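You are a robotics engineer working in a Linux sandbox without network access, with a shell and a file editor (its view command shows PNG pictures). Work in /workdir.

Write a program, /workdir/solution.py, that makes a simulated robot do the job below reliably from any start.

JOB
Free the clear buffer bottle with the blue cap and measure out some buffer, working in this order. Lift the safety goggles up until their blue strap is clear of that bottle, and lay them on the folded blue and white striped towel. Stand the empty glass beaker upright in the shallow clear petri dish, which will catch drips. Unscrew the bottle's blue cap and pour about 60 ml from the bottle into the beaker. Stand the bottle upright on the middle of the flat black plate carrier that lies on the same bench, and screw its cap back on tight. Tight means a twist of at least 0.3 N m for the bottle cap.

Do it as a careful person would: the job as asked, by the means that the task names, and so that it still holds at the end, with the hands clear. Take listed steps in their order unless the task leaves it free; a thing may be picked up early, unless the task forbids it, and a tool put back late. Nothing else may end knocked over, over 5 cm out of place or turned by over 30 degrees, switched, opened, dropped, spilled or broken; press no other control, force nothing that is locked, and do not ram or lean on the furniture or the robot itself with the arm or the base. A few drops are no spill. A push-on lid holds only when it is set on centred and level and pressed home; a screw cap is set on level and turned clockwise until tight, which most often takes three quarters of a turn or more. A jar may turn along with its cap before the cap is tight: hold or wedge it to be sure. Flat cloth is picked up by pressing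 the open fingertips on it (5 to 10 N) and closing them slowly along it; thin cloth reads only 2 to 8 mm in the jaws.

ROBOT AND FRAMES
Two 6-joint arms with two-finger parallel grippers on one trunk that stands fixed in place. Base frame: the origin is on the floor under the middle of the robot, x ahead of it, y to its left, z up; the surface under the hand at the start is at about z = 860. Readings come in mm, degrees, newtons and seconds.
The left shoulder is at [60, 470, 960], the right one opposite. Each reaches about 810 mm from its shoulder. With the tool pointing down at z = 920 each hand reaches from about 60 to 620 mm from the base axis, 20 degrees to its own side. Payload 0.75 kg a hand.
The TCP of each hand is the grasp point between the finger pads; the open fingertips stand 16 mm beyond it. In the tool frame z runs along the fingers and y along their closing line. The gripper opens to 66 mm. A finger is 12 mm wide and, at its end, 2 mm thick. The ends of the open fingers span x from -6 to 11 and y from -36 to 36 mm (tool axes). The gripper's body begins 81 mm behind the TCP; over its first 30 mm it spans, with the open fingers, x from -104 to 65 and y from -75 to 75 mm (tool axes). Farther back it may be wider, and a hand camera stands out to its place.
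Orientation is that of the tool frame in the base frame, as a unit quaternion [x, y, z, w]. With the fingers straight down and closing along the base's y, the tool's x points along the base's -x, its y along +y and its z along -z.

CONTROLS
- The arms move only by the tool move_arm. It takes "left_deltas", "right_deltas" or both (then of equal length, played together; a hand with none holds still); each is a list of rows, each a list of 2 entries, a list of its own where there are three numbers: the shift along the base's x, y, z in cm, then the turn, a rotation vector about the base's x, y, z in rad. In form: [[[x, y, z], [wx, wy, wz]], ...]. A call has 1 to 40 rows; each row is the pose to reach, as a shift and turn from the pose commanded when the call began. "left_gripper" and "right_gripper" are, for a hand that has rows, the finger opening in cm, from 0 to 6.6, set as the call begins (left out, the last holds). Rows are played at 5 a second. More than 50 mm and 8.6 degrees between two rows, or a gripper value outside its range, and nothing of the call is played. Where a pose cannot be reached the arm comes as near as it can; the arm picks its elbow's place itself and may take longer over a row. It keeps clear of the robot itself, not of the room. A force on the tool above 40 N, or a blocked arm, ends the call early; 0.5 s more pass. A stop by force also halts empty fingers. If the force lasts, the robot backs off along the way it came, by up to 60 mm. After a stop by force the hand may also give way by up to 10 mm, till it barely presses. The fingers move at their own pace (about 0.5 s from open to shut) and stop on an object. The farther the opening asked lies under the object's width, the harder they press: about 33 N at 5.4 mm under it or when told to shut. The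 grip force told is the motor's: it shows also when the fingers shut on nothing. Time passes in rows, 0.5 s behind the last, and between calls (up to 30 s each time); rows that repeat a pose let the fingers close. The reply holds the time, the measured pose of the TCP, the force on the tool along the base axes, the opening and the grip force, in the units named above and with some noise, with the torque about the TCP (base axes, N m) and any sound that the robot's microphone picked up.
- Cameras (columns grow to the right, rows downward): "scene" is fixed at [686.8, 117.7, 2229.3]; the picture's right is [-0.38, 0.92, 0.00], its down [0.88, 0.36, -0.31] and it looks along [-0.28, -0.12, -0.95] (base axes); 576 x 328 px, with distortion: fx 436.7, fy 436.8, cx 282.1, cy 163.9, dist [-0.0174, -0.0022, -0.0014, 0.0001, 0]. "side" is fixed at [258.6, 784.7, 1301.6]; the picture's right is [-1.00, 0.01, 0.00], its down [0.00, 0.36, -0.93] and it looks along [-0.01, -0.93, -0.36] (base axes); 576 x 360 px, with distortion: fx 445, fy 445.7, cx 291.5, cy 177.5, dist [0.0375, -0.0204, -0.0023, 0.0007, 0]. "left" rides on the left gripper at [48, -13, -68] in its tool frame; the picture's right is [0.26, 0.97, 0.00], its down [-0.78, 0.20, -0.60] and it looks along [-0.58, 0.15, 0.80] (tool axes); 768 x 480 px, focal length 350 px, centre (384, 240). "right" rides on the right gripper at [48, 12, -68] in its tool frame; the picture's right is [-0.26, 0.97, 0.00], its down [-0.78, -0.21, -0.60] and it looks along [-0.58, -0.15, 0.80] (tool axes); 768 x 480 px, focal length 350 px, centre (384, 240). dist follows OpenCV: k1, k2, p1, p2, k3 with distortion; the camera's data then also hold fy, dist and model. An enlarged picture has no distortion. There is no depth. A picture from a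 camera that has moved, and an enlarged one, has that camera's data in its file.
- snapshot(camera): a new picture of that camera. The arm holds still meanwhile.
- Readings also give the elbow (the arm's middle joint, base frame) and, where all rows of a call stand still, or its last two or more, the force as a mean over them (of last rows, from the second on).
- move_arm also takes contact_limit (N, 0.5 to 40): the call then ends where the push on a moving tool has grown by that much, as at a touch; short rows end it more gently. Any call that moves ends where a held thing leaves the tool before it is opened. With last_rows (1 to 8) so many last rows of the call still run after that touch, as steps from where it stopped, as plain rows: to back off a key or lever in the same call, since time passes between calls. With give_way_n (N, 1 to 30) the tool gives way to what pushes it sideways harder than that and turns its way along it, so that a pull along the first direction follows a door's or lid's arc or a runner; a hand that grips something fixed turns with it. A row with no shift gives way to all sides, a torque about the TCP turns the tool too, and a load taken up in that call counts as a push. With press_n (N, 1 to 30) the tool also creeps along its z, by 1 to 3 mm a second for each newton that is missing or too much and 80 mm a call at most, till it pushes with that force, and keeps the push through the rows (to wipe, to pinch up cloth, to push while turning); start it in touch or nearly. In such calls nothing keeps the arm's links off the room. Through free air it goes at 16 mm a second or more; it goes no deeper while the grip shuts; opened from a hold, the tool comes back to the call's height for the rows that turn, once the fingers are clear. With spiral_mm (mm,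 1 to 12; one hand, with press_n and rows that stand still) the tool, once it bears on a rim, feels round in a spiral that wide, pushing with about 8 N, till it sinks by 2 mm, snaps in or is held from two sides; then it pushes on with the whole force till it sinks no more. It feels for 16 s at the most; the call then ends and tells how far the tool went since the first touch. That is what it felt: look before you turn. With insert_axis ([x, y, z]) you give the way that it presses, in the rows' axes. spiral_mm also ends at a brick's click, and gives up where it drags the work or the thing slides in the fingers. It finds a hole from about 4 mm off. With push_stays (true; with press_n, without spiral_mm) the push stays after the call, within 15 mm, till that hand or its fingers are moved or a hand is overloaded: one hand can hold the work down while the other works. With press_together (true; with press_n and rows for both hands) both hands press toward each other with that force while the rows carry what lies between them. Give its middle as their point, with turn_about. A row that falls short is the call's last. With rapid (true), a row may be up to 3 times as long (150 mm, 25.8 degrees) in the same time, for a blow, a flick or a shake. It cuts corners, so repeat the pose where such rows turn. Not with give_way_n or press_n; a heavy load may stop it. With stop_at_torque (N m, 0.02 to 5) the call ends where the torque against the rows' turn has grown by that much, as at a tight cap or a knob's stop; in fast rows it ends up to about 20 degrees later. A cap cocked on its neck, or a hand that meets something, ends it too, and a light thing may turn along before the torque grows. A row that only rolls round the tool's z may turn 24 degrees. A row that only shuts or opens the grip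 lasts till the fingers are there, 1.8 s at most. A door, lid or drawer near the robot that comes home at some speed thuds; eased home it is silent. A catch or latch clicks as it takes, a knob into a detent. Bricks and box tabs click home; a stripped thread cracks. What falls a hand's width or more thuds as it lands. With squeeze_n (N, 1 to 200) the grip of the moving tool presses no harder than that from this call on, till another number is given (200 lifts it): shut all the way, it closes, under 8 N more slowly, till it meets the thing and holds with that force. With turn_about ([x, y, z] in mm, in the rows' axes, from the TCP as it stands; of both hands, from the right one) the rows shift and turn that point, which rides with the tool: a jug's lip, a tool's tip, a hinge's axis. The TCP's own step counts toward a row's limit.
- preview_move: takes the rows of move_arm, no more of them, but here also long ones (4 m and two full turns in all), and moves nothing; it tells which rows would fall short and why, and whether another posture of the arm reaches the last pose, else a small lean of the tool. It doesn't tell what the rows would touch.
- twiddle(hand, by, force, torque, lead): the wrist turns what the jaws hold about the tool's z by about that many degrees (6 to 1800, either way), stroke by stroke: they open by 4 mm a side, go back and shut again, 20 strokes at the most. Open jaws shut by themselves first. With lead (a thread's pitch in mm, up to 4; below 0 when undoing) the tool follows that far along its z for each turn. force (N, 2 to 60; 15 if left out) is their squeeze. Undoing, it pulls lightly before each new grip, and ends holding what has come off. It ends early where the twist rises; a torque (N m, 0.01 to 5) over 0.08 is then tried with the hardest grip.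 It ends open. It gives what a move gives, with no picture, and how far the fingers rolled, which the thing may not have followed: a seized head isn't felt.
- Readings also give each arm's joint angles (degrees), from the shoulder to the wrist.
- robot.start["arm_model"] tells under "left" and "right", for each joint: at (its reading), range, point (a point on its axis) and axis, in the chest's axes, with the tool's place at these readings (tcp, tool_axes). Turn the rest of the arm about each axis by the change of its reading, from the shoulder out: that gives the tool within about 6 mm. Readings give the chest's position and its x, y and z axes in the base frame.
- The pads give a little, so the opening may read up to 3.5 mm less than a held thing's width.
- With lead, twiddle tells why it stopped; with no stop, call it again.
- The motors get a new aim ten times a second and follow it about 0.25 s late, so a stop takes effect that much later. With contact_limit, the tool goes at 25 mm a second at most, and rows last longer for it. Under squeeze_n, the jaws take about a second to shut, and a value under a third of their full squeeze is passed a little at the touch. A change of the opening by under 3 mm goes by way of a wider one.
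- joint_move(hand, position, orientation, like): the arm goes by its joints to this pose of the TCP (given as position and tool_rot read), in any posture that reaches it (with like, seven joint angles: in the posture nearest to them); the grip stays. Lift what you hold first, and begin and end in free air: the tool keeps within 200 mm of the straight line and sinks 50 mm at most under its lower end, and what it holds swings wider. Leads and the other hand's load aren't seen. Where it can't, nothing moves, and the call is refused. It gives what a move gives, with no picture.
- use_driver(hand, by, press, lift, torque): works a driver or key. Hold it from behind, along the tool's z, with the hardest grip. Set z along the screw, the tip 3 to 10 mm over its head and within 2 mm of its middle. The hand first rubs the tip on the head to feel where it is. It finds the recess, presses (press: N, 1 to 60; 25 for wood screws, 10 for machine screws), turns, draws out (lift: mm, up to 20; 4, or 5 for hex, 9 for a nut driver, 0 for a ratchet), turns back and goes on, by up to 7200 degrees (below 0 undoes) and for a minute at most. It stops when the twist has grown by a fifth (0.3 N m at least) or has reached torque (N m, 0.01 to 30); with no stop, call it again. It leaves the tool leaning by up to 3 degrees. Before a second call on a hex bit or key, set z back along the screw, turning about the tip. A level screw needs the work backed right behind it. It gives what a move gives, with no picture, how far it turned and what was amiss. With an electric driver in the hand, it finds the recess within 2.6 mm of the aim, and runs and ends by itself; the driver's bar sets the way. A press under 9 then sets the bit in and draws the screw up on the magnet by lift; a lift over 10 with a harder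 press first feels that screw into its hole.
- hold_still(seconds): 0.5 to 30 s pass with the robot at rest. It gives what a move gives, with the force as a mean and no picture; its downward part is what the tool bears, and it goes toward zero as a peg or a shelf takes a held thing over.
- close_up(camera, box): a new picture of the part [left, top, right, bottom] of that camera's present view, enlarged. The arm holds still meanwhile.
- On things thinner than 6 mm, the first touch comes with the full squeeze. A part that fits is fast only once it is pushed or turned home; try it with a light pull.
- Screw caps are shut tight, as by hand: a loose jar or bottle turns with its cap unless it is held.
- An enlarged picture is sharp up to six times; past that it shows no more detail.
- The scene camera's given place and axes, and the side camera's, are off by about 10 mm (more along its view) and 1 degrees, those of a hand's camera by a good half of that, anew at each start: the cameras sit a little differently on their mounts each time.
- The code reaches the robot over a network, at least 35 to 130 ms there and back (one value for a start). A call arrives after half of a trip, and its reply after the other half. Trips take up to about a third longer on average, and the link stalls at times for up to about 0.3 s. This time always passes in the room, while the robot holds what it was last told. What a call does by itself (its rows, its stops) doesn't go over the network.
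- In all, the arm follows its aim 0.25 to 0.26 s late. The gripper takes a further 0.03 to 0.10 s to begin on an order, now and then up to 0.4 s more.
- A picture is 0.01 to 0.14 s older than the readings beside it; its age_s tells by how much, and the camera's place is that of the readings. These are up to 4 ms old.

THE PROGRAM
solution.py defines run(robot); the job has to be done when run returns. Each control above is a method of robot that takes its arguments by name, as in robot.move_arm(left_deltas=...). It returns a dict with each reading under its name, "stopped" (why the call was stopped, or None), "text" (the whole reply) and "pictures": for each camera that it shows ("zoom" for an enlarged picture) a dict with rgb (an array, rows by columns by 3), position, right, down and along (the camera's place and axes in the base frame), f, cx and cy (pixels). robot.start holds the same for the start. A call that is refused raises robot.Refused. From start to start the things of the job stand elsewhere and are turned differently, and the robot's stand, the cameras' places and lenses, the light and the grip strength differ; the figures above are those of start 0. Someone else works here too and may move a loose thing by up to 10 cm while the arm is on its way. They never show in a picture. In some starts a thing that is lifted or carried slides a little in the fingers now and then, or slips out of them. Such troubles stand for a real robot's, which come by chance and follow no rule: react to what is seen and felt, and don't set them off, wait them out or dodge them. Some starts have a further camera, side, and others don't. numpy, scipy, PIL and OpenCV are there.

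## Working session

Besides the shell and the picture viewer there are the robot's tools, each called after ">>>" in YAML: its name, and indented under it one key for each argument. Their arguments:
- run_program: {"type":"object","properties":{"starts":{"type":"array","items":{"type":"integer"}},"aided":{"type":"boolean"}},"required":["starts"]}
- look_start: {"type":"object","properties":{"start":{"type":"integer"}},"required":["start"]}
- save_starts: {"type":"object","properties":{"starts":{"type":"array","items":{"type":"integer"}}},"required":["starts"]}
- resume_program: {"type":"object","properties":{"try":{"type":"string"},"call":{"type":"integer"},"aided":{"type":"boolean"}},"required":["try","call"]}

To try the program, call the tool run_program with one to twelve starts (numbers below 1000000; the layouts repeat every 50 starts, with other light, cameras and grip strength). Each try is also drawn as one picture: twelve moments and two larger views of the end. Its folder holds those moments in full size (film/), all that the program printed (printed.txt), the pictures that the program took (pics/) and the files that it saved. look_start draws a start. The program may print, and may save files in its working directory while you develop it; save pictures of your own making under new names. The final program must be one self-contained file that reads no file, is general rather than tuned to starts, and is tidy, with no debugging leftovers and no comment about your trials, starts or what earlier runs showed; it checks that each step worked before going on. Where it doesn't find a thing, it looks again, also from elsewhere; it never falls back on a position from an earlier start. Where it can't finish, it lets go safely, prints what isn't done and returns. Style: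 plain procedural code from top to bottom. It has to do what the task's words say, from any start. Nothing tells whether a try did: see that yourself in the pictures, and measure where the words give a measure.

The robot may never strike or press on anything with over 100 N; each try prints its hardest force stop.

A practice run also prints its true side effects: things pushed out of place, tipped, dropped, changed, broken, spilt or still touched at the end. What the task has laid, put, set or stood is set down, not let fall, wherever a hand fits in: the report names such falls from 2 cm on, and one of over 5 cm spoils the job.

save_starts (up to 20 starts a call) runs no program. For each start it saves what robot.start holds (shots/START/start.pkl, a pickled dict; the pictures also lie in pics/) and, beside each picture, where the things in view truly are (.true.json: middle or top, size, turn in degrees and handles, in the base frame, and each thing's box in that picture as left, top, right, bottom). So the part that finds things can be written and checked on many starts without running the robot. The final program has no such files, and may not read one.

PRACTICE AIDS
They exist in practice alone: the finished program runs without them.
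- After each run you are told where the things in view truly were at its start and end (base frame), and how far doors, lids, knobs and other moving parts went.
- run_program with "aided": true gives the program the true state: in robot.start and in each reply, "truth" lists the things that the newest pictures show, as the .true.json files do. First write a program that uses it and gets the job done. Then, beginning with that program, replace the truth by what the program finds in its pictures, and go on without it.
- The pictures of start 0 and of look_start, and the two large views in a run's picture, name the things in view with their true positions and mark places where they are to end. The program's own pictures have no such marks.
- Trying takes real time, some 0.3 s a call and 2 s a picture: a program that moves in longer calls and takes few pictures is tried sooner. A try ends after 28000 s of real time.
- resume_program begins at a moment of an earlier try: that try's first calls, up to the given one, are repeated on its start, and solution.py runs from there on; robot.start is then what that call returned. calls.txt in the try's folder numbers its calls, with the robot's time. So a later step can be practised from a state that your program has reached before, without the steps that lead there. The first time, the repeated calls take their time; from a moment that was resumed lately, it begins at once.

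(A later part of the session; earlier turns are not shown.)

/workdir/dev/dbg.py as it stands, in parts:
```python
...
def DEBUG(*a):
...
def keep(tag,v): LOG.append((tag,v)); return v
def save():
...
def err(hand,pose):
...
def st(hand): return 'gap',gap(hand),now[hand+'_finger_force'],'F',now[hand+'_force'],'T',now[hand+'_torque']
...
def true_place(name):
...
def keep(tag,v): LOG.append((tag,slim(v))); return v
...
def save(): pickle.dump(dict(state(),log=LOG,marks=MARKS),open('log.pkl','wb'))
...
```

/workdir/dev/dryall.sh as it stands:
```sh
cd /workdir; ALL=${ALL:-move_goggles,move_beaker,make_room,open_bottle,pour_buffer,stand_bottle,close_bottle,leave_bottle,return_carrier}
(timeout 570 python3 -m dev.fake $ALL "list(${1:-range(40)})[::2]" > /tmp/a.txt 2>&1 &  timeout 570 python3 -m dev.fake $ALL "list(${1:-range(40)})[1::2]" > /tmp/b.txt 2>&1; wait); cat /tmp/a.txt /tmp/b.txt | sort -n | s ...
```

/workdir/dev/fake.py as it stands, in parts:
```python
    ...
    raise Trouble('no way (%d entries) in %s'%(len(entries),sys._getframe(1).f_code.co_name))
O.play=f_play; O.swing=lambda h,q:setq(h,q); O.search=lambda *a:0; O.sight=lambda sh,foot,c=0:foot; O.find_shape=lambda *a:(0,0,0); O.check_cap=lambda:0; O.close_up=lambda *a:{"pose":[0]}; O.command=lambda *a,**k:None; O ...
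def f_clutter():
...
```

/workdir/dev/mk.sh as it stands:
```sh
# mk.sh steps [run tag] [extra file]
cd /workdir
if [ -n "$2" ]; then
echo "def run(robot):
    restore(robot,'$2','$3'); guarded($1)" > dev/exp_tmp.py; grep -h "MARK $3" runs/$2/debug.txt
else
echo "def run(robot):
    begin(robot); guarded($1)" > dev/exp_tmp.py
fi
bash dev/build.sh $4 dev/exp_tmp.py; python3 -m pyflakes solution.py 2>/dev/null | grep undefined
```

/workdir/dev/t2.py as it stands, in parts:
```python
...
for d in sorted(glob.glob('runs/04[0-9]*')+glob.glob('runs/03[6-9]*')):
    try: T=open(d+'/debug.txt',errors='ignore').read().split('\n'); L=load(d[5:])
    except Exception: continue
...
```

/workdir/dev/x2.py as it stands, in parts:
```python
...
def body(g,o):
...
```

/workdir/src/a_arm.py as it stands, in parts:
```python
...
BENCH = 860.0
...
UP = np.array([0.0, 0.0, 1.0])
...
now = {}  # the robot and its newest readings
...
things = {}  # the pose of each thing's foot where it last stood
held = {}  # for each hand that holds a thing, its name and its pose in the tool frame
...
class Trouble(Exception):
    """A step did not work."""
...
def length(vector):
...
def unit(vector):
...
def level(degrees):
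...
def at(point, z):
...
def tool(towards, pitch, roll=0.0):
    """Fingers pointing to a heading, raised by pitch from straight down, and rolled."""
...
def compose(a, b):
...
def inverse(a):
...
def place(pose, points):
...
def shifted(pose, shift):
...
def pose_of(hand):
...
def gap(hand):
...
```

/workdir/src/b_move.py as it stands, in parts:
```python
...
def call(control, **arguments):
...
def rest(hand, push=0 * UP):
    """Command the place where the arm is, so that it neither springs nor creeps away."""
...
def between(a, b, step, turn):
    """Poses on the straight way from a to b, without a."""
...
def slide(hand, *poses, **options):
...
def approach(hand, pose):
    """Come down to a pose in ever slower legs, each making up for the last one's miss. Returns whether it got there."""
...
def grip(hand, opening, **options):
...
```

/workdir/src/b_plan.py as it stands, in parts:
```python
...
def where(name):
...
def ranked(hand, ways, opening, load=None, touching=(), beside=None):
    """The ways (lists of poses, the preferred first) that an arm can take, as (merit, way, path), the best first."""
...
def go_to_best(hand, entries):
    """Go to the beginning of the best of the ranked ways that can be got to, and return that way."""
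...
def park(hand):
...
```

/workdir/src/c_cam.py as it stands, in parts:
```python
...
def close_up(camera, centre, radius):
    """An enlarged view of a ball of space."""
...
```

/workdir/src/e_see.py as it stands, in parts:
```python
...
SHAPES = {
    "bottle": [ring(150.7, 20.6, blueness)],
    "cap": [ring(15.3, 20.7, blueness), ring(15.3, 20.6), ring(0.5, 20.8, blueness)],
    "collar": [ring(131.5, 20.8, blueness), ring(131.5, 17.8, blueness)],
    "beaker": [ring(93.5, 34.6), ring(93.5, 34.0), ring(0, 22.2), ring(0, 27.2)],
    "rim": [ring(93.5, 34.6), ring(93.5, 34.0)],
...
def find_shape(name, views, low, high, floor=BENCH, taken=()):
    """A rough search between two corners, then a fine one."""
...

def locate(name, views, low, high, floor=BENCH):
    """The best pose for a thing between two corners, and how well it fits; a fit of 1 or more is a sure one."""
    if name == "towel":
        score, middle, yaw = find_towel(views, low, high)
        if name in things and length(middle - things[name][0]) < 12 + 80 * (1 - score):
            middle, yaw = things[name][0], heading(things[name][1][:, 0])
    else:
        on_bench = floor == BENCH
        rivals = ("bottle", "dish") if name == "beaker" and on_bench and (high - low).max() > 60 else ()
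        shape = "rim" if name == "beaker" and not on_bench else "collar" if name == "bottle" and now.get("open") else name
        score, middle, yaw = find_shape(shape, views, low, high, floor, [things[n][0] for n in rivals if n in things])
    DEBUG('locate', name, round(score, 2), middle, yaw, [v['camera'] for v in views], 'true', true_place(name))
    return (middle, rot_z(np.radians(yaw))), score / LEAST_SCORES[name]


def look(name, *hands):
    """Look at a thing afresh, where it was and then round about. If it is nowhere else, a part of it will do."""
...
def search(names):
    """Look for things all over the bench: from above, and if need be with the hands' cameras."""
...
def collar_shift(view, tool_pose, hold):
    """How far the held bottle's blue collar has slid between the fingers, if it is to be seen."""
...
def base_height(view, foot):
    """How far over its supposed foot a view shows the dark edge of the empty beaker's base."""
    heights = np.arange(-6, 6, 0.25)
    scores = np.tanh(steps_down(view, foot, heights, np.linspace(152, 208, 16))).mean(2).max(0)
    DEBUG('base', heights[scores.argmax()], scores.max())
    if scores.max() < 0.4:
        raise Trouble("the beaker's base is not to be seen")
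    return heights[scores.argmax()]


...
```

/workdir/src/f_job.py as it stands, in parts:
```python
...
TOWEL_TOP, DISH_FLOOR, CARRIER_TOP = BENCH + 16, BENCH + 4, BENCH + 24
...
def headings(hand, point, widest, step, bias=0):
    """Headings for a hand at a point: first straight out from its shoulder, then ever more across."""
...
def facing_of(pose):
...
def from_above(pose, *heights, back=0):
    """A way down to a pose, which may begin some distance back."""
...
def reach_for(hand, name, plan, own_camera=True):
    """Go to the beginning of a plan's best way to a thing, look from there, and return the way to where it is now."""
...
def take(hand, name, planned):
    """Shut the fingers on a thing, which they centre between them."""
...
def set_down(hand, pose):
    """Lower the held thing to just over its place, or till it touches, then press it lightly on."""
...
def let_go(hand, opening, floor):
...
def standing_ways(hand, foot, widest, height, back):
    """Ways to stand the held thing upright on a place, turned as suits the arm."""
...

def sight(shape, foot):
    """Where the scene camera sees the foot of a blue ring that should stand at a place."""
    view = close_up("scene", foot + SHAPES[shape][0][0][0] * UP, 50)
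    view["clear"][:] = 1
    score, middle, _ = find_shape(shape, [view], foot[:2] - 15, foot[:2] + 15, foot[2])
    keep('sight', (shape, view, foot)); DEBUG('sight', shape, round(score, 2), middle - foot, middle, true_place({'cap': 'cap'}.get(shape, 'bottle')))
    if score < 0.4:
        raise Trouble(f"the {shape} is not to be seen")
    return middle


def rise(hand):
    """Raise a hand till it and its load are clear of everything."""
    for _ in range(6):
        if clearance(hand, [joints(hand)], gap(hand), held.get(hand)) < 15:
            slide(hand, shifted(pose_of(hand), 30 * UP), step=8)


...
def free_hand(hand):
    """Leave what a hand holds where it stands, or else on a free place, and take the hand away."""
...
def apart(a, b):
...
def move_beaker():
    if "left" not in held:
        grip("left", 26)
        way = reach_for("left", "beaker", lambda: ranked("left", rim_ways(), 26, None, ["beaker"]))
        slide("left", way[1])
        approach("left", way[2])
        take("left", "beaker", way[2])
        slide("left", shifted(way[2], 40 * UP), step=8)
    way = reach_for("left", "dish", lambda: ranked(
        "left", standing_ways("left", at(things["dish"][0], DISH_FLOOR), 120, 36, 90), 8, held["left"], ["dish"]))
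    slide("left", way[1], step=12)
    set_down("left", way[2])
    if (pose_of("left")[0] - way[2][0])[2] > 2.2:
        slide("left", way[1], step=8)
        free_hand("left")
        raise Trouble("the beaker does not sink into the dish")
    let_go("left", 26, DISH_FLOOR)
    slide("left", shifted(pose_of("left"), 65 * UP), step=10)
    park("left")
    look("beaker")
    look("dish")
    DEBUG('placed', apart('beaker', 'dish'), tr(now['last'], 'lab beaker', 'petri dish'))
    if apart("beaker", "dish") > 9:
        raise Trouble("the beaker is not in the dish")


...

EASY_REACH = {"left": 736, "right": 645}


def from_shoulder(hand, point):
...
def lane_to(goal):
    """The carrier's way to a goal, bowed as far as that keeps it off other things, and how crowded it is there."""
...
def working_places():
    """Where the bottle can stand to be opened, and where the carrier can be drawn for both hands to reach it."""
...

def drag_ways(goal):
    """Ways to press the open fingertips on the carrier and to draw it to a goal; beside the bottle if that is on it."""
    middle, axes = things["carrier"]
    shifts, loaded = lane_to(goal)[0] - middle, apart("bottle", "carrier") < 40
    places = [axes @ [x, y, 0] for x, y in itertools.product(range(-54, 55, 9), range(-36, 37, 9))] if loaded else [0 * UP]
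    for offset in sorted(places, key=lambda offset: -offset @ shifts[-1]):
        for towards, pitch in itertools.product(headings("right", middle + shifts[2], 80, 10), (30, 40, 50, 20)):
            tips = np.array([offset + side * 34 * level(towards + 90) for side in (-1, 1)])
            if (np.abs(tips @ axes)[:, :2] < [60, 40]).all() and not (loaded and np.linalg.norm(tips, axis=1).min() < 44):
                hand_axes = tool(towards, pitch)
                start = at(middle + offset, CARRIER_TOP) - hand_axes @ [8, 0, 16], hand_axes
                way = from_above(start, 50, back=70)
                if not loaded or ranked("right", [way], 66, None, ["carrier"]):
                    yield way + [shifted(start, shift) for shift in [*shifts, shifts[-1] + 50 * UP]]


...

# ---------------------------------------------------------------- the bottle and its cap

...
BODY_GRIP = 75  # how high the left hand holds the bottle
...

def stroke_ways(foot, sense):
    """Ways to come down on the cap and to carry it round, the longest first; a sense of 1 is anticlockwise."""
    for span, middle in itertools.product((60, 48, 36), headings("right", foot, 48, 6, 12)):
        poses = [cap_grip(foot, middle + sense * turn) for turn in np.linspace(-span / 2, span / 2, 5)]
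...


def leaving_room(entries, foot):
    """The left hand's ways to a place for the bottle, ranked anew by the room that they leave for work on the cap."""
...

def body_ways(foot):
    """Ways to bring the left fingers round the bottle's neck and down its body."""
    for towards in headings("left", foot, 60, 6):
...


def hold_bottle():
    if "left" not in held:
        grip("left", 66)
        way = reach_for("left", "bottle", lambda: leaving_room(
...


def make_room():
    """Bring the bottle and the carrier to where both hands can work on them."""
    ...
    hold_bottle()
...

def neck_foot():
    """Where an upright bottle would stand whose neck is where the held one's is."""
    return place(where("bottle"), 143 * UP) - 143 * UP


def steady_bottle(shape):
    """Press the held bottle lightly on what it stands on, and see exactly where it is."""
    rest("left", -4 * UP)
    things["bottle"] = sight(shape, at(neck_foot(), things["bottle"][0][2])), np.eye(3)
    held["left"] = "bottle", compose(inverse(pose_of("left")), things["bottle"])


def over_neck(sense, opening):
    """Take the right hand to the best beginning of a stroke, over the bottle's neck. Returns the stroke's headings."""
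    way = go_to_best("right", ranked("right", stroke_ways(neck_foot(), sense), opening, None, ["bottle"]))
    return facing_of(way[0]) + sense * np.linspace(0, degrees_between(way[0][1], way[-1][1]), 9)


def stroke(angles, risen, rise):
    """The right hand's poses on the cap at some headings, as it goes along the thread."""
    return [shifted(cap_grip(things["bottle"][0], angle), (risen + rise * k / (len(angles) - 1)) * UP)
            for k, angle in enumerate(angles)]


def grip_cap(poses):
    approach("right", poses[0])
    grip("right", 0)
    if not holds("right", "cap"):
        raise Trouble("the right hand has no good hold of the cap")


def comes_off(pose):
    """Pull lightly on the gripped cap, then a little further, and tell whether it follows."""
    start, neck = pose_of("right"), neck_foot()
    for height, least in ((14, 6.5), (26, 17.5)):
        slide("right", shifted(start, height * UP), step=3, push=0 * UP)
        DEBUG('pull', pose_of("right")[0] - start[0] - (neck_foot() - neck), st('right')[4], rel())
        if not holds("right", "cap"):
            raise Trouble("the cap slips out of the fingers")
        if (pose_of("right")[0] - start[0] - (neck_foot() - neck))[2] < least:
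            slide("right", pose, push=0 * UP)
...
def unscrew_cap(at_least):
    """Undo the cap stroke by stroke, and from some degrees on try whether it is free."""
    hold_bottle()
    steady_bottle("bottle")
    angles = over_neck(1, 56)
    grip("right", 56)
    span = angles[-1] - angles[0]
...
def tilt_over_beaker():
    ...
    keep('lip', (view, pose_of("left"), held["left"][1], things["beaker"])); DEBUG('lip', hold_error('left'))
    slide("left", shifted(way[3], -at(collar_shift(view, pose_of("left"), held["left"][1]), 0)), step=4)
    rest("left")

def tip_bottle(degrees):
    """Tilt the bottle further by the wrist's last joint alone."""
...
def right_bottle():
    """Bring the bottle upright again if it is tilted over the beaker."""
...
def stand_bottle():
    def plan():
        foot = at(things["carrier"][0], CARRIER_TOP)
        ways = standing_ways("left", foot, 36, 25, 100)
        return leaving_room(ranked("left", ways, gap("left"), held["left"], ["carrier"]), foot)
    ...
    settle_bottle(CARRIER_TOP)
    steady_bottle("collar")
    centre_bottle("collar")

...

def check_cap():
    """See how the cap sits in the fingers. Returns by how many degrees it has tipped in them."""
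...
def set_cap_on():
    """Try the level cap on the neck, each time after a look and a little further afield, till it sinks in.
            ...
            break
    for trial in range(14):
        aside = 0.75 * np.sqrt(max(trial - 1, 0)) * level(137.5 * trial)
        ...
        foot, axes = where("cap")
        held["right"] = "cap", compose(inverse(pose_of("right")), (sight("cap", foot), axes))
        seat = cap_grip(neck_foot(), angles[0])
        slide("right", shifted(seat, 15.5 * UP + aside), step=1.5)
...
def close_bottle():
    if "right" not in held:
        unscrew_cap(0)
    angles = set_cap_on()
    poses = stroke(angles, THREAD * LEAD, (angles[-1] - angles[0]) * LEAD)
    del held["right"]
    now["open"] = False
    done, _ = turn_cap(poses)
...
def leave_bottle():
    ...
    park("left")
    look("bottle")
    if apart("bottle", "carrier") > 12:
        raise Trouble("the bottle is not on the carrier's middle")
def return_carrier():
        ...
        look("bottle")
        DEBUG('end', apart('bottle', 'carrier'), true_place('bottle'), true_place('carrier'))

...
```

```bash
cd /workdir; cp -r src old/src_c8a; cat > /tmp/e.py <<'EOF'
from dev.ed import Ed
e=Ed('src/f_job.py')
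e.between('def sight(shape, foot):','def rise(hand)','''def sight(shape, foot, reach):
    """Where the scene camera sees the foot of a blue ring that should stand near a place, or None."""
    view = close_up("scene", foot + SHAPES[shape][0][0][0] * UP, 35 + reach)
    view["clear"][:] = 1
    score, middle, _ = find_shape(shape, [view], foot[:2] - reach, foot[:2] + reach, foot[2])
    keep('sight', (shape, view, foot)); DEBUG('sight', shape, round(score, 2), middle - foot, middle, true_place({'cap': 'cap'}.get(shape, 'bottle')))
    return middle if score > 0.4 and length(middle - foot) < 1.5 * reach else None


''')
e.rep('if apart("beaker", "dish") > 9:','if apart("beaker", "dish") > 14:')
e.rep('EASY_REACH = {"left": 736, "right": 645}\n','EASY_REACH = {"left": 736, "right": 645}\nDRAG_GAP, DRAG_FORCE = 28, 19  # how far the fingers are open as they draw the carrier, and how hard they press on it\n')
e.between('def drag_ways(goal):','# ---------------------------------------------------------------- the bottle and its cap','''def drag_ways(lane, loaded):
    """Ways to press the fingertips on the carrier and to draw it along a lane; beside the bottle if that is on it."""
    middle, axes = things["carrier"]
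    shifts = lane - middle
    places = itertools.product(range(-54, 55, 9), range(-36, 37, 9)) if loaded else [(0, 0), (-36, 0), (36, 0)]
    for offset in (axes @ [x, y, 0] for x, y in places):
        for towards, pitch in itertools.product(headings("right", lane.mean(0), 80, 10), (30, 40, 20)):
            tips = np.array([offset + side * (DRAG_GAP / 2 + 1) * level(towards + 90) for side in (-1, 1)])
            if (np.abs(tips @ axes)[:, :2] < [60, 40]).all() and not (loaded and np.linalg.norm(tips, axis=1).min() < 44):
                hand_axes = tool(towards, pitch)
                start = at(middle + offset, CARRIER_TOP) - hand_axes @ [8, 0, 16], hand_axes
                way = from_above(start, 50, back=70)
                if not loaded or ranked("right", [way], DRAG_GAP, None, ["carrier"]):
                    yield way + [shifted(start, shift) for shift in [*shifts, shifts[-1] + 50 * UP]]


def drag_plan(goal, loaded):
    """The ranked ways to draw the carrier to a goal, and at half their merit those that go half as far."""
    lane, load = lane_to(goal)[0], ("bottle", None) if loaded else None
    entries = [(merit * legs / 6, way, path) for legs in (6, 3)
               for merit, way, path in ranked("right", drag_ways(lane[:legs], loaded), DRAG_GAP, load, ["carrier"])]
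    return sorted(entries, key=lambda entry: -entry[0])


def drag_carrier(goal):
    loaded = apart("bottle", "carrier") < 40
    for _ in range(5):
        if length((things["carrier"][0] - goal)[:2]) < 14:
            return
        grip("right", DRAG_GAP)
        way = reach_for("right", "carrier", lambda: drag_plan(goal, loaded), own_camera=False)
        now.setdefault("carrier home", things["carrier"][0])
        slide("right", *way[:2])
        approach("right", shifted(way[2], 3 * UP))
        for part in (0.3, 0.65, 1):
            slide("right", way[2], push=-part * DRAG_FORCE * UP)
        DEBUG('pressed', err('right', way[2]), st('right')[4], true_place('carrier'), round(facing_of(way[2])), round(np.degrees(np.arccos(-way[2][1][2, 2]))), way[2][0] - things['carrier'][0], len(way) - 4)
        for before, pose in zip(way[2:], way[3:-1]):
            slide("right", pose, step=5, push=4 * unit(pose[0] - before[0]) - DRAG_FORCE * UP)
            DEBUG('  leg', err('right', pose), st('right')[4], true_place('carrier'))
        rest("right")
        slide("right", shifted(pose_of("right"), 50 * UP), step=10)
        for name in ("bottle", "carrier")[not loaded:]:
            things[name] = shifted(things[name], way[-2][0] - way[2][0])
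        park("right")
        look("carrier")
        if loaded:
            look("bottle")
    raise Trouble("the carrier does not follow the fingers")


''')
e.between('def body_ways(foot):','def hold_bottle():','''def body_grip(foot, towards):
    return foot + BODY_GRIP * UP + 15 * level(towards), tool(towards, 80)


def body_ways(foot):
    """Ways to bring the left fingers round the bottle's neck and down its body."""
    return [from_above(body_grip(foot, towards), 65, back=70) for towards in headings("left", foot, 60, 6)]


''')
e.between('def make_room():','def over_neck(','''def neck_foot():
    """Where an upright bottle would stand whose neck is where the held one's is."""
    return place(where("bottle"), 143 * UP) - 143 * UP


def sight_bottle(near, reach):
    foot = sight(bottle_shape(), near, reach)
    if foot is None:
        raise Trouble("the bottle's neck is not to be seen")
    things["bottle"] = foot, np.eye(3)


def settle_bottle(floor):
    """Let the bottle stand by itself for a moment, and hold it afresh, in case it has slid in the fingers."""
    let_go("left", 66, floor)
    call("hold_still", seconds=1.5)
    sight_bottle(things["bottle"][0], 30)
    pose = body_grip(things["bottle"][0], facing_of(pose_of("left")))
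    for _ in range(2):
        if length(pose[0] - pose_of("left")[0]) > 6:
            approach("left", pose)
    take("left", "bottle", pose)


def steady_bottle():
    """Press the held bottle lightly on what it stands on, and see exactly where it is."""
    floor = things["bottle"][0][2]
    if neck_foot()[2] > floor + 2.5:
        slide("left", shifted(pose_of("left"), (floor - neck_foot()[2]) * UP), step=1.5, push=-3 * UP)
    rest("left", -4 * UP)
    sight_bottle(at(neck_foot(), floor), 15)
    held["left"] = "bottle", compose(inverse(pose_of("left")), things["bottle"])


def put_bottle(spot):
    """Stand the held bottle on a free spot of the bench."""
    rise("left")
    entries = ranked("left", standing_ways("left", spot, 60, 30, 0), gap("left"), held["left"], ["bench"])
    set_down("left", go_to_best("left", leaving_room(entries, spot))[-1])
    settle_bottle(BENCH)


def make_room():
    """Bring the bottle and the carrier to where both hands can work on them."""
    if "left" in held:
        free_hand("left")
    search(["bottle", "carrier"])
    spot, goal = working_places()
    now["cap pitch"] = np.interp(max(from_shoulder("right", point) for point in (spot, goal)), (580, 645), (48, 57))
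    DEBUG('places', spot - things["bottle"][0], goal - things['carrier'][0], now["cap pitch"])
    hold_bottle()
    if length(spot - things["bottle"][0]) > 10:
        put_bottle(spot)
    drag_carrier(goal)


''')
e.rep('''    hold_bottle()
    steady_bottle("bottle")
    angles = over_neck(1, 56)''','''    hold_bottle()
    steady_bottle()
    angles = over_neck(1, 56)''')
e.between('    slide("left", shifted(way[3], -at(collar_shift','def tip_bottle','''    shift, (foot, axes) = collar_shift(view, pose_of("left"), held["left"][1]), where("bottle")
    held["left"] = "bottle", compose(inverse(pose_of("left")), (foot + (shift @ axes[:, 2]) * axes[:, 2], axes))
    if length(shift) > 13:
        right_bottle()
        put_bottle(things["bottle"][0])
        raise Trouble("the bottle has slid in the fingers")
    slide("left", shifted(way[3], -at(shift, 0)), step=4)
    rest("left")


''')
e.rep('ways = standing_ways("left", foot, 36, 25, 100)','ways = standing_ways("left", foot, 36, 36, 100)')
e.between('    steady_bottle("collar")\n    centre_bottle("collar")','def check_cap','''    centre_bottle()


def centre_bottle():
    """Shift the held bottle till it stands on the carrier's middle."""
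    for _ in range(4):
        steady_bottle()
        if apart("bottle", "carrier") < 5:
            return
        goal = shifted(pose_of("left"), at(things["carrier"][0] - things["bottle"][0], 0))
        slide("left", shifted(pose_of("left"), 12 * UP), shifted(goal, 12 * UP), step=4)
        set_down("left", goal)
    raise Trouble("the bottle does not stay on the carrier's middle")


''')
e.rep('''        held["right"] = "cap", compose(inverse(pose_of("right")), (sight("cap", foot), axes))
''','''        seen = sight("cap", foot, 4)
        if seen is not None:
            held["right"] = "cap", compose(inverse(pose_of("right")), (seen, axes))
''')
e.rep('for trial in range(14):','for trial in range(20):')
e.rep('''        unscrew_cap(0)
    angles = set_cap_on()''','''        unscrew_cap(0)
    else:
        hold_bottle()
        steady_bottle()
    angles = set_cap_on()''')
e.rep('''    steady_bottle("bottle")
    centre_bottle("bottle")
''','''    centre_bottle()
''')
e.rep('''        look("bottle")
        DEBUG('end',''','''        DEBUG('end',''')
e.save()
e=Ed('src/e_see.py')
e.rep('def locate(name','''def bottle_shape():
    return "collar" if now.get("open") else "bottle"


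def locate(name''')
e.rep('''"collar" if name == "bottle" and now.get("open") else name''','''bottle_shape() if name == "bottle" else name''')
e.rep('''    """How far over its supposed foot a view shows the dark edge of the empty beaker's base."""''','''    """How far over its supposed foot a view shows the dark edge of the empty beaker's base; 0 if the dish hides it."""''')
e.rep('''    if scores.max() < 0.4:
        raise Trouble("the beaker's base is not to be seen")
    return heights[scores.argmax()]''','''    return heights[scores.argmax()] if scores.max() > 0.4 else 0.0''')
e.save()
EOF
python3 - < /tmp/e.py && sed -i 's/O.sight=lambda sh,foot,c=0:foot/O.sight=lambda sh,foot,c=0:foot/' dev/fake.py && time bash dev/dryall.sh
```

```text
0 14s 322s spot [-15 -15] goal [-60   0]|bott .74|put_ .97|carr 1.00|over .59 e.9|tilt .83|pour 1.00|carr .63 e.7|over .69 e.9|over .51 e.9|carr .98
1 10s 340s spot [-15   0] goal [-72 -12]|bott .80|put_ .76|carr .67 e.8|over .50 e.8|tilt .83 e.9|pour .86|carr .59|over .45 e.6|over .36 e.6|carr 1.00
2 6s 266s  goal [0 0]|bott .67|over .55|tilt .83|pour .87|carr .51 e.8|over .46 e.7|over .32 e.5
3 13s 333s spot [-15 -30] goal [-24  24]|bott .70|put_ .77|carr 1.00|over .43 e.8|tilt .83|pour .67|carr .51 e.7|over .57 e.8|over .38 e.6|carr .99
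4 14s 373s spot [-75  30] goal [-120  204]|bott .78|put_ .74|carr .68 e.9|over .44 e.7|tilt .83|pour .82 e.9|carr .59|over .47 e.7|over .37 e.7|carr .35 e.7|carr .65 e.9
5 15s 322s  goal [-84  96]|bott 1.00|carr 1.00|over .55 e.9|tilt .82 e.9|pour .93|carr .61 e.7|over .70 e.9|over .52 e.7|carr 1.00
6 11s 313s  goal [-36   0]|bott .63|carr .87 e.9|over .47 e.8|tilt .83|pour 1.00|carr .55 e.9|over .48 e.9|over .38 e.6|carr .99
7 18s 325s  goal [-36 108]|bott 1.00|carr 1.00|over .55 e.9|tilt .83|pour .99|carr .61 e.7|over .85|over .66 e.9|carr 1.00
8 15s 318s  goal [-36  48]|bott 1.00|carr 1.00|over .55 e.9|tilt .83|pour .93|carr .60 e.7|over .61|over .45 e.8|carr .96
9 14s 322s  goal [-12 156]|bott .85|carr .97|over .52 e.9|tilt .83|pour 1.00|carr .55 e.7|over .57 e.9|over .42 e.6|carr 1.00
10 18s 315s  goal [-108  108]|bott 1.00|carr .98|over .77|tilt .83|pour 1.00|carr .64 e.7|over .86|over .72 e.9|carr .98
11 10s 318s  goal [-48   0]|bott .69|carr .88 e.9|over .57 e.8|tilt .83|pour 1.00|carr .58|over .59|over .43 e.7|carr 1.00
12 13s 272s  goal [-24   0]|bott 1.00|carr .98|over .77|tilt .83|pour 1.00|carr .49 e.7|over .44 e.8|over .30 e.5
13 15s 318s  goal [-72 108]|bott .85|carr 1.00|over .42 e.6|tilt .83|pour .93|carr .54 e.7|over .65 e.8|over .48 e.8|carr .82
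14 15s 307s  goal [-12 120]|bott 1.00|carr 1.00|over .67 e.7|tilt .80|pour .93|carr .62 e.7|over .65 e.9|over .49 e.7|carr .98
15 15s 328s spot [ 0 15] goal [-72  72]|bott 1.00|put_ 1.00|carr 1.00|over .48 e.7|tilt .83|pour .86|carr .61 e.7|over .69 e.8|over .49 e.8|carr 1.00
16 14s 326s  goal [-36 120]|bott 1.00|carr .99|over .55 e.9|tilt .83 e.8|pour .80|carr .62 e.7|over .84 e.9|over .63 e.9|carr .95
17 12s 300s  goal [-48   0]|bott 1.00|carr 1.00|over .66 e.7|tilt .83|pour 1.00|carr .60 e.7|over .65 e.8|over .50 e.8|carr .82
18 14s 326s  goal [-24  24]|bott 1.00|carr 1.00|over .55 e.9|tilt .83|pour .96|carr .60 e.7|over .69 e.9|over .52 e.7|carr 1.00
19 14s 314s  goal [-48  48]|bott .96|carr 1.00|over .50 e.7|tilt .83|pour 1.00|carr .63 e.7|over .83 e.9|over .63 e.9|carr .89
20 11s 328s spot [-15   0] goal [-72  48]|bott .77|put_ .85|carr 1.00|over .43 e.7|tilt .83|pour 1.00|carr .55 e.7|over .57 e.8|over .40 e.6|carr .88
21 17s 323s  goal [-48 168]|bott 1.00|carr 1.00|over .52 e.8|tilt .83|pour .93|carr .62 e.8|over .62|over .49 e.6|carr .95
22 17s 321s spot [-45  30] goal [-120  180]|bott .94|put_ 1.00|carr .95|over .82|tilt .83|pour 1.00|carr .62 e.7|over .85|over .66 e.8|carr 1.00
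23 12s 315s  goal [-36 -12]|bott .69|carr .89 e.9|over .57 e.8|tilt .83|pour .87|carr .55 e.8|over .52 e.7|over .38 e.7|carr .96
24 10s 292s  goal [-24  12]|bott 1.00|carr 1.00|over .55 e.9|tilt .83|pour .87|carr .61 e.7|over .84|over .65 e.8
25 15s 324s  goal [-72 108]|bott 1.00|carr 1.00|over .55 e.9|tilt .83|pour .87|carr .61 e.7|over .75|over .58|carr .97
26 16s 327s spot [-45  45] goal [-96 108]|bott .94|put_ 1.00|carr .97|over .77|tilt .83|pour 1.00|carr .62 e.8|over .66|over .50 e.8|carr 1.00
27 16s 337s spot [-15   0] goal [-36  60]|bott .80|put_ .76|carr 1.00|over .50 e.8|tilt .82 e.9|pour .78|carr .43 e.7|over .64|over .51 e.7|carr 1.00
28 16s 342s spot [ 0 45] goal [-144  156]|bott .65|put_ .79|carr 1.00|over .34 e.7|tilt .83|pour 1.00|carr .52 e.7|over .75|over .61 e.8|carr .98
29 16s 329s spot [-15   0] goal [-36  72]|bott .80|put_ .76|carr 1.00|over .50 e.8|tilt .83|pour .87|carr .43 e.7|over .66|over .52 e.8|carr .99
30 12s 319s  goal [-84   0]|bott .71|carr .86|over .53 e.7|tilt .83|pour .86|carr .56 e.7|over .57 e.8|over .38 e.6|carr .99
31 18s 308s  goal [-36  84]|bott 1.00|carr 1.00|over .66 e.7|tilt .83|pour 1.00|carr .60 e.7|over .65 e.8|over .50 e.8|carr 1.00
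32 7s 263s  goal [0 0]|bott 1.00|over .55 e.9|tilt .83 e.9|pour .93|carr .49 e.6|over .57 e.8|over .44 e.6
33 16s 311s  goal [-48  12]|bott .96|carr 1.00|over .50 e.7|tilt .83|pour 1.00|carr .60 e.7|over .69 e.9|over .50 e.9|carr .92
34 11s 324s  goal [-36 -24]|bott .69|carr .63 e.6|over .55|tilt .83|pour 1.00|carr .57 e.8|over .45 e.6|over .36 e.6|carr .99
35 15s 324s spot [-60  30] goal [-120  168]|bott .81 e.9|put_ .92|carr .98|over .61 e.9|tilt .83|pour 1.00|carr .42 e.7|over .29 e.5|over .11 e.5|carr .86
36 16s 335s spot [-15 -30] goal [-48  84]|bott .70|put_ .77|carr .95|over .43 e.8|tilt .83|pour .73|carr .53 e.7|over .56 e.8|over .37 e.8|carr 1.00
37 16s 307s  goal [-60 192]|bott 1.00|carr .99|over .77|tilt .83|pour 1.00|carr .49 e.7|over .44 e.8|over .34 e.5|carr 1.00
38 6s 264s spot [ 15 -45] goal [0 0]|bott .33|put_ .58|over .44 e.6|tilt .80 e.9|pour 1.00|carr .46 e.6|over .42 e.8|over .34 e.5
39 14s 315s  goal [-24  24]|bott 1.00|carr 1.00|over .66|tilt .83 e.9|pour .93|carr .61 e.7|over .69|over .53 e.7|carr 1.00
real	4m50.678s
user	9m1.649s
sys	0m0.543s
```

```bash
cd /workdir; grep -a -E "SLID|lost|leaves|left the" runs/0[34]*/debug.txt | sed 's/runs\///; s/\/debug.txt//' | cut -c1-130 | awk '!s[$0]++' | head -70
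```

```text
035_start5:[110] SLID goggles [-3. -1.  2.] tilt off -4 z 1158.0 gap 2.3
035_start5:[115] SLID goggles [ 4.  0. -1.] tilt off 2 z 954.0 gap 2.3
035_start5:[119] SLID goggles [-2.  0. -3.] tilt off 3 z 913.0 gap 2.3
035_start5:[120] SLID goggles [-4. -0. -4.] tilt off 7 z 914.0 gap 2.3
035_start5:[356] SLID cap [-6.  3.  3.] tilt off -1 z 1036.0 gap 39.8
035_start5:[422] SLID cap [ 3.  3. -2.] tilt off 0 z 1111.0 gap 39.8
035_start5:[426] SLID cap [ 3. -4. -2.] tilt off 0 z 1158.0 gap 39.8
035_start5:[462] SLID cap [-7.  3.  2.] tilt off 0 z 1068.0 gap 39.7
036_start5:[98] SLID goggles [-2. -0.  3.] tilt off -4 z 1157.0 gap 2.5
036_start5:[104] SLID goggles [ 4. -0. -2.] tilt off 2 z 953.0 gap 2.5
036_start5:[106] SLID goggles [-1.  0. -3.] tilt off 3 z 918.0 gap 2.4
036_start5:[109] SLID goggles [-4. -1. -4.] tilt off 7 z 914.0 gap 2.2
039_start38:[318] SLID cap [-0. -4.  1.] tilt off 1 z 1149.0 gap 40.4
039_start38:[400] SLID cap [ 0.  4. -0.] tilt off 1 z 1146.0 gap 40.6
039_start38:[437] SLID cap [ 1. -3.  1.] tilt off -3 z 1072.0 gap 40.6
040_start101:[588] SLID cap [-7.  5.  3.] tilt off 0 z 1145.0 gap 40.4
040_start101:[615] SLID cap [ -1. -10.   2.] tilt off 0 z 1068.0 gap 40.4
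040_start101:[725] SLID cap [  0. -10.   2.] tilt off 0 z 1077.0 gap 40.4
040_start53:[211] SLID bottle [ 5. -0. -1.] tilt off 1 z 954.0 gap 58.6
040_start59:[122] SLID goggles [2. 3. 3.] tilt off -9 z 1171.0 gap 4.1
040_start59:[130] SLID goggles [-4. -2. -4.] tilt off 11 z 922.0 gap 4.3
040_start59:[357] SLID bottle [ 1. -1. -3.] tilt off 2 z 1084.0 gap 58.3
040_start59:[448] SLID bottle [ 2. -1. -5.] tilt off 6 z 1092.0 gap 57.5
040_start59:[454] SLID bottle [ 2. -1. -4.] tilt off 8 z 978.0 gap 56.3
040_start72:[130] SLID goggles [-9. -3. -8.] tilt off 27 z 943.0 gap 3.9
040_start72:[132] SLID goggles [-8. -0. -2.] tilt off 21 z 934.0 gap 4.1
040_start72:[135] SLID goggles [-4. -0. -1.] tilt off 15 z 924.0 gap 4.6
040_start72:[223] SLID bottle [22.  0.  2.] tilt off -1 z 934.0 gap 58.4
040_start72:[373] SLID bottle [-1.  1. -4.] tilt off 1 z 1086.0 gap 58.3
040_start72:[478] SLID bottle [-1. -2.  3.] tilt off 1 z 1085.0 gap 58.4
040_start85:[454] SLID bottle [ 5.  2. -3.] tilt off 1 z 1022.0 gap 58.3
041_start85:[476] SLID bottle [ 2.  1. -4.] tilt off 3 z 983.0 gap 58.2
041_start85:[535] SLID beaker [ 9. -0.  3.] tilt off 1 z 1410.0 gap 2.8
042_start110:[116] SLID goggles [-0. -0. -4.] tilt off 8 z 919.0 gap 3.8
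042_start110:[485] SLID cap [-4.  7.  3.] tilt off -1 z 1060.0 gap 40.2
042_start110:[574] SLID bottle [ 1. -0. -4.] tilt off 0 z 958.0 gap 58.1
042_start126:[330] SLID bottle [26.  0.  5.] tilt off -1 z 934.0 gap 59.4
042_start126:[333] SLID bottle [ 2. -0. -3.] tilt off 3 z 1026.0 gap 58.0
042_start126:[456] SLID bottle [ 2. -2. -2.] tilt off 6 z 951.0 gap 57.5
042_start126:[467] SLID bottle [-1. -0. -9.] tilt off 12 z 961.0 gap 57.5
042_start135:[110] SLID goggles [ 3. -2.  0.] tilt off 3 z 970.0 gap 4.1
042_start135:[352] SLID bottle [4. 0. 0.] tilt off 0 z 988.0 gap 58.8
042_start135:[459] SLID bottle [-4.  2. -0.] tilt off 1 z 981.0 gap 58.5
042_start135:[464] SLID bottle [ 2.  1. -5.] tilt off 3 z 1027.0 gap 58.2
042_start72:[110] SLID goggles [-1. -3.  0.] tilt off -6 z 1172.0 gap 3.9
042_start72:[119] SLID goggles [-4. -1. -4.] tilt off 5 z 919.0 gap 3.9
042_start72:[120] SLID goggles [-2. -1. -4.] tilt off 5 z 916.0 gap 3.7
042_start72:[206] SLID bottle [21.  0.  2.] tilt off 0 z 934.0 gap 58.4
042_start72:[352] SLID bottle [ 2.  1. -9.] tilt off 5 z 1088.0 gap 57.0
042_start72:[485] SLID bottle [-0. -2.  3.] tilt off 5 z 1084.0 gap 57.0
042_start78:[332] SLID cap [ 7. -5. -3.] tilt off -1 z 1149.0 gap 39.9
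042_start78:[361] SLID cap [-3.  8. -1.] tilt off -1 z 1025.0 gap 39.5
042_start78:[489] SLID cap [-4.  9.  1.] tilt off 0 z 1054.0 gap 39.5
042_start86:[107] SLID goggles [-0.  4.  2.] tilt off -1 z 1171.0 gap 4.3
042_start86:[111] SLID goggles [ 2. -4. -2.] tilt off 0 z 962.0 gap 4.3
042_start86:[343] SLID cap [ 7. -5. -2.] tilt off 1 z 1139.0 gap 40.8
042_start86:[374] SLID cap [-2. 11. -1.] tilt off 1 z 1076.0 gap 40.8
042_start86:[474] SLID cap [ 7. -4. -3.] tilt off 0 z 1127.0 gap 40.8
042_start86:[516] SLID cap [-2. 10. -2.] tilt off 1 z 1070.0 gap 40.8
```

```bash
cd /workdir; cat > /tmp/e.py <<'EOF'
from dev.ed import Ed
e=Ed('src/f_job.py')
e.rep('def stroke_ways(foot, sense):','def stroke_ways(foot, sense, spans=(60, 48, 36)):')
e.rep('itertools.product((60, 48, 36), headings("right", foot, 48, 6, 12))','itertools.product(spans, headings("right", foot, 48, 6, 12))')
e.rep('''    way = go_to_best("right", ranked("right", stroke_ways(neck_foot(), sense), opening, None, ["bottle"]))
''','''    way = go_to_best("right", ranked("right", stroke_ways(neck_foot(), sense), opening, None, ["bottle"])
                     or ranked("right", stroke_ways(neck_foot(), sense, [24]), opening, None, ["bottle"]))
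''')
e.rep('''        set_down("left", goal)
''','''        set_down("left", goal)
        settle_bottle(CARRIER_TOP)
''')
e.save()
EOF
python3 - < /tmp/e.py && bash dev/dryall.sh "[4,35]" && bash dev/mk.sh "*[s for s,_ in STEPS]"
```

```text
4 14s 373s spot [-75  30] goal [-120  204]|bott .78|put_ .74|carr .68 e.9|over .44 e.7|tilt .83|pour .82 e.9|carr .59|over .47 e.7|over .37 e.7|carr .35 e.7|carr .65 e.9
35 13s 324s spot [-60  30] goal [-120  168]|bott .81 e.9|put_ .92|carr .98|over .61 e.9|tilt .83|pour 1.00|carr .42 e.7|over .29 e.5|over .11 e.5|carr .86
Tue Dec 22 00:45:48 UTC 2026
```

>>> run_program:
  starts: [54,101,62,126,109,61,84,89,80,67,70,77]
  aided: true

```text
start 54: the simulator could not run this start; take another

start 101: the simulator could not run this start; take another

start 62: the simulator could not run this start; take another

start 126: the simulator could not run this start; take another

start 109: the simulator could not run this start; take another

start 61: the simulator could not run this start; take another

start 84: the simulator could not run this start; take another

start 89: the simulator could not run this start; take another

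start 80: the simulator could not run this start; take another

start 67: the simulator could not run this start; take another

start 70: the simulator could not run this start; take another

start 77: the simulator could not run this start; take another
```

```bash
cd /workdir; ls -la runs | tail -16; df -h . /tmp | cat; du -sh runs; free -m; python3 -c "
import ast;ast.parse(open('solution.py').read());print('parses')"; tail -3 solution.py
```

```text
drwxr-xr-x  4 agent agent 4096 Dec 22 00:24 042_start62
drwxr-xr-x  4 agent agent 4096 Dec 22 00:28 042_start72
drwxr-xr-x  4 agent agent 4096 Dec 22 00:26 042_start78
drwxr-xr-x  4 agent agent 4096 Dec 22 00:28 042_start86
drwxr-xr-x  4 agent agent 4096 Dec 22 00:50 043_start101
drwxr-xr-x  4 agent agent 4096 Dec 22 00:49 043_start109
drwxr-xr-x  4 agent agent 4096 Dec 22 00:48 043_start126
drwxr-xr-x  4 agent agent 4096 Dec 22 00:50 043_start54
drwxr-xr-x  4 agent agent 4096 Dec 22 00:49 043_start61
drwxr-xr-x  4 agent agent 4096 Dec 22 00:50 043_start62
drwxr-xr-x  4 agent agent 4096 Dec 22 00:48 043_start67
drwxr-xr-x  4 agent agent 4096 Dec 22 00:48 043_start70
drwxr-xr-x  4 agent agent 4096 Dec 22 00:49 043_start77
drwxr-xr-x  4 agent agent 4096 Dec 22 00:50 043_start80
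drwxr-xr-x  4 agent agent 4096 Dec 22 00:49 043_start84
drwxr-xr-x  4 agent agent 4096 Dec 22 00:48 043_start89
Filesystem      Size  Used Avail Use% Mounted on
/dev/vda        252G  3.7G   78G   5% /
/dev/vda        252G  3.7G   78G   5% /
2.1G	runs
               total        used        free      shared  buff/cache   available
Mem:            3987         339        3424          13         451        3648
Swap:              0           0           0
parses
    return r
def run(robot):
    begin(robot); guarded(*[s for s,_ in STEPS])
```

```bash
cd /workdir; for s in 54 126 70; do ls -la runs/043_start$s runs/043_start$s/*/ | head -14; tail -3 runs/043_start$s/*.txt | cut -c1-200; done
```

```text
runs/043_start54:
total 112
drwxr-xr-x  4 agent agent  4096 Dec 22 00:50 .
drwxr-xr-x 91 agent agent  4096 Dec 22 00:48 ..
drwxr-xr-x  2 agent agent  4096 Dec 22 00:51 .link
-rw-r--r--  1 agent agent  1496 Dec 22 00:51 debug.txt
drwxr-xr-x  2 agent agent  4096 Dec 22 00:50 pics
-rw-r--r--  1 agent agent     0 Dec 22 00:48 printed.txt
-rw-r--r--  1 agent agent 90456 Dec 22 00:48 solution.py

runs/043_start54/pics/:
total 10236
drwxr-xr-x 2 agent agent   4096 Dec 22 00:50 .
drwxr-xr-x 4 agent agent   4096 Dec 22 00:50 ..
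runs/043_start126:
total 112
drwxr-xr-x  4 agent agent  4096 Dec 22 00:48 .
drwxr-xr-x 91 agent agent  4096 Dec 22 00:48 ..
drwxr-xr-x  2 agent agent  4096 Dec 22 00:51 .link
-rw-r--r--  1 agent agent  1892 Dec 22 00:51 debug.txt
drwxr-xr-x  2 agent agent  4096 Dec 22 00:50 pics
-rw-r--r--  1 agent agent     0 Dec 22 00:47 printed.txt
-rw-r--r--  1 agent agent 90456 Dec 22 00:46 solution.py

runs/043_start126/pics/:
total 10120
drwxr-xr-x 2 agent agent   4096 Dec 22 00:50 .
drwxr-xr-x 4 agent agent   4096 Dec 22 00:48 ..
runs/043_start70:
total 112
drwxr-xr-x  4 agent agent  4096 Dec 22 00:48 .
drwxr-xr-x 91 agent agent  4096 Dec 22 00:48 ..
drwxr-xr-x  2 agent agent  4096 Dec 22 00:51 .link
-rw-r--r--  1 agent agent  1701 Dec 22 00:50 debug.txt
drwxr-xr-x  2 agent agent  4096 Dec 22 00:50 pics
-rw-r--r--  1 agent agent     0 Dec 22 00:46 printed.txt
-rw-r--r--  1 agent agent 90456 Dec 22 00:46 solution.py

runs/043_start70/pics/:
total 10412
drwxr-xr-x 2 agent agent   4096 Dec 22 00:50 .
drwxr-xr-x 4 agent agent   4096 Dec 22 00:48 ..tail: option used in invalid context -- 3
tail: option used in invalid context -- 3
tail: option used in invalid context -- 3
```

```bash
cd /workdir; for s in 54 101 62 126 109 61 84 89 80 67 70 77; do echo "$s $(ls runs/043_start$s/pics | wc -l) $(tail -n 1 runs/043_start$s/debug.txt 2>/dev/null | cut -c1-110)"; done; ps aux --sort=-rss | head -8 | cut -c1-170; dmesg 2>/dev/null | tail -n 5
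```

```text
54 52 [58] MARK prepare call 57
101 52 [61] MARK prepare call 57
62 52 [59] MARK prepare call 57
126 54 [123] SLID goggles [-2. -1. -3.] tilt off 14 z 928.0 gap 3.4
109 52 [59] MARK prepare call 57
61 52 [58] MARK prepare call 57
84 52 [56] MARK prepare call 57
89 54 [111] take goggles 4.4 [-2.  -0.3 -1.5 -0.2  0.1 -0.1] true-model [ 2.9 -2.4  4.9] tilt true 17 model 14.3
80 52 [61] MARK prepare call 57
67 66 [150] locate dish 0.93 [410.69 206.8  860.  ] 0.0 ['left', 'scene'] true ([408.0, 209.0, 867.0], 7.0, 0)
70 54 [111] take goggles 4.2 [-1.8  0.8 -1.9  0.   0.2  0. ] true-model [-4.4  2.7  3.7] tilt true 17 model 14.3
77 52 [58] MARK prepare call 57
USER       PID %CPU %MEM    VSZ   RSS TTY      STAT START   TIME COMMAND
root         1  0.1  0.2  63004 12064 ?        S<Ll Dec21   0:49 /process_api --firecracker-init --addr 0.0.0.0:2024 --max-ws-buffer-size 32768 --block-local-connections 
agent      578  0.0  0.1   5964  4952 ?        Ss   Dec21   0:00 bash /dev/fd/3
agent     8348  0.0  0.1   7112  4216 ?        R    00:52   0:00 ps aux --sort=-rss
agent     8350  0.0  0.0   7696  3356 ?        S    00:52   0:00 cut -c1-170
agent     8349  0.0  0.0   7696  3324 ?        S    00:52   0:00 head -8
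agent     8273  0.0  0.0   5964  3220 ?        S    00:52   0:00 bash /dev/fd/3
```

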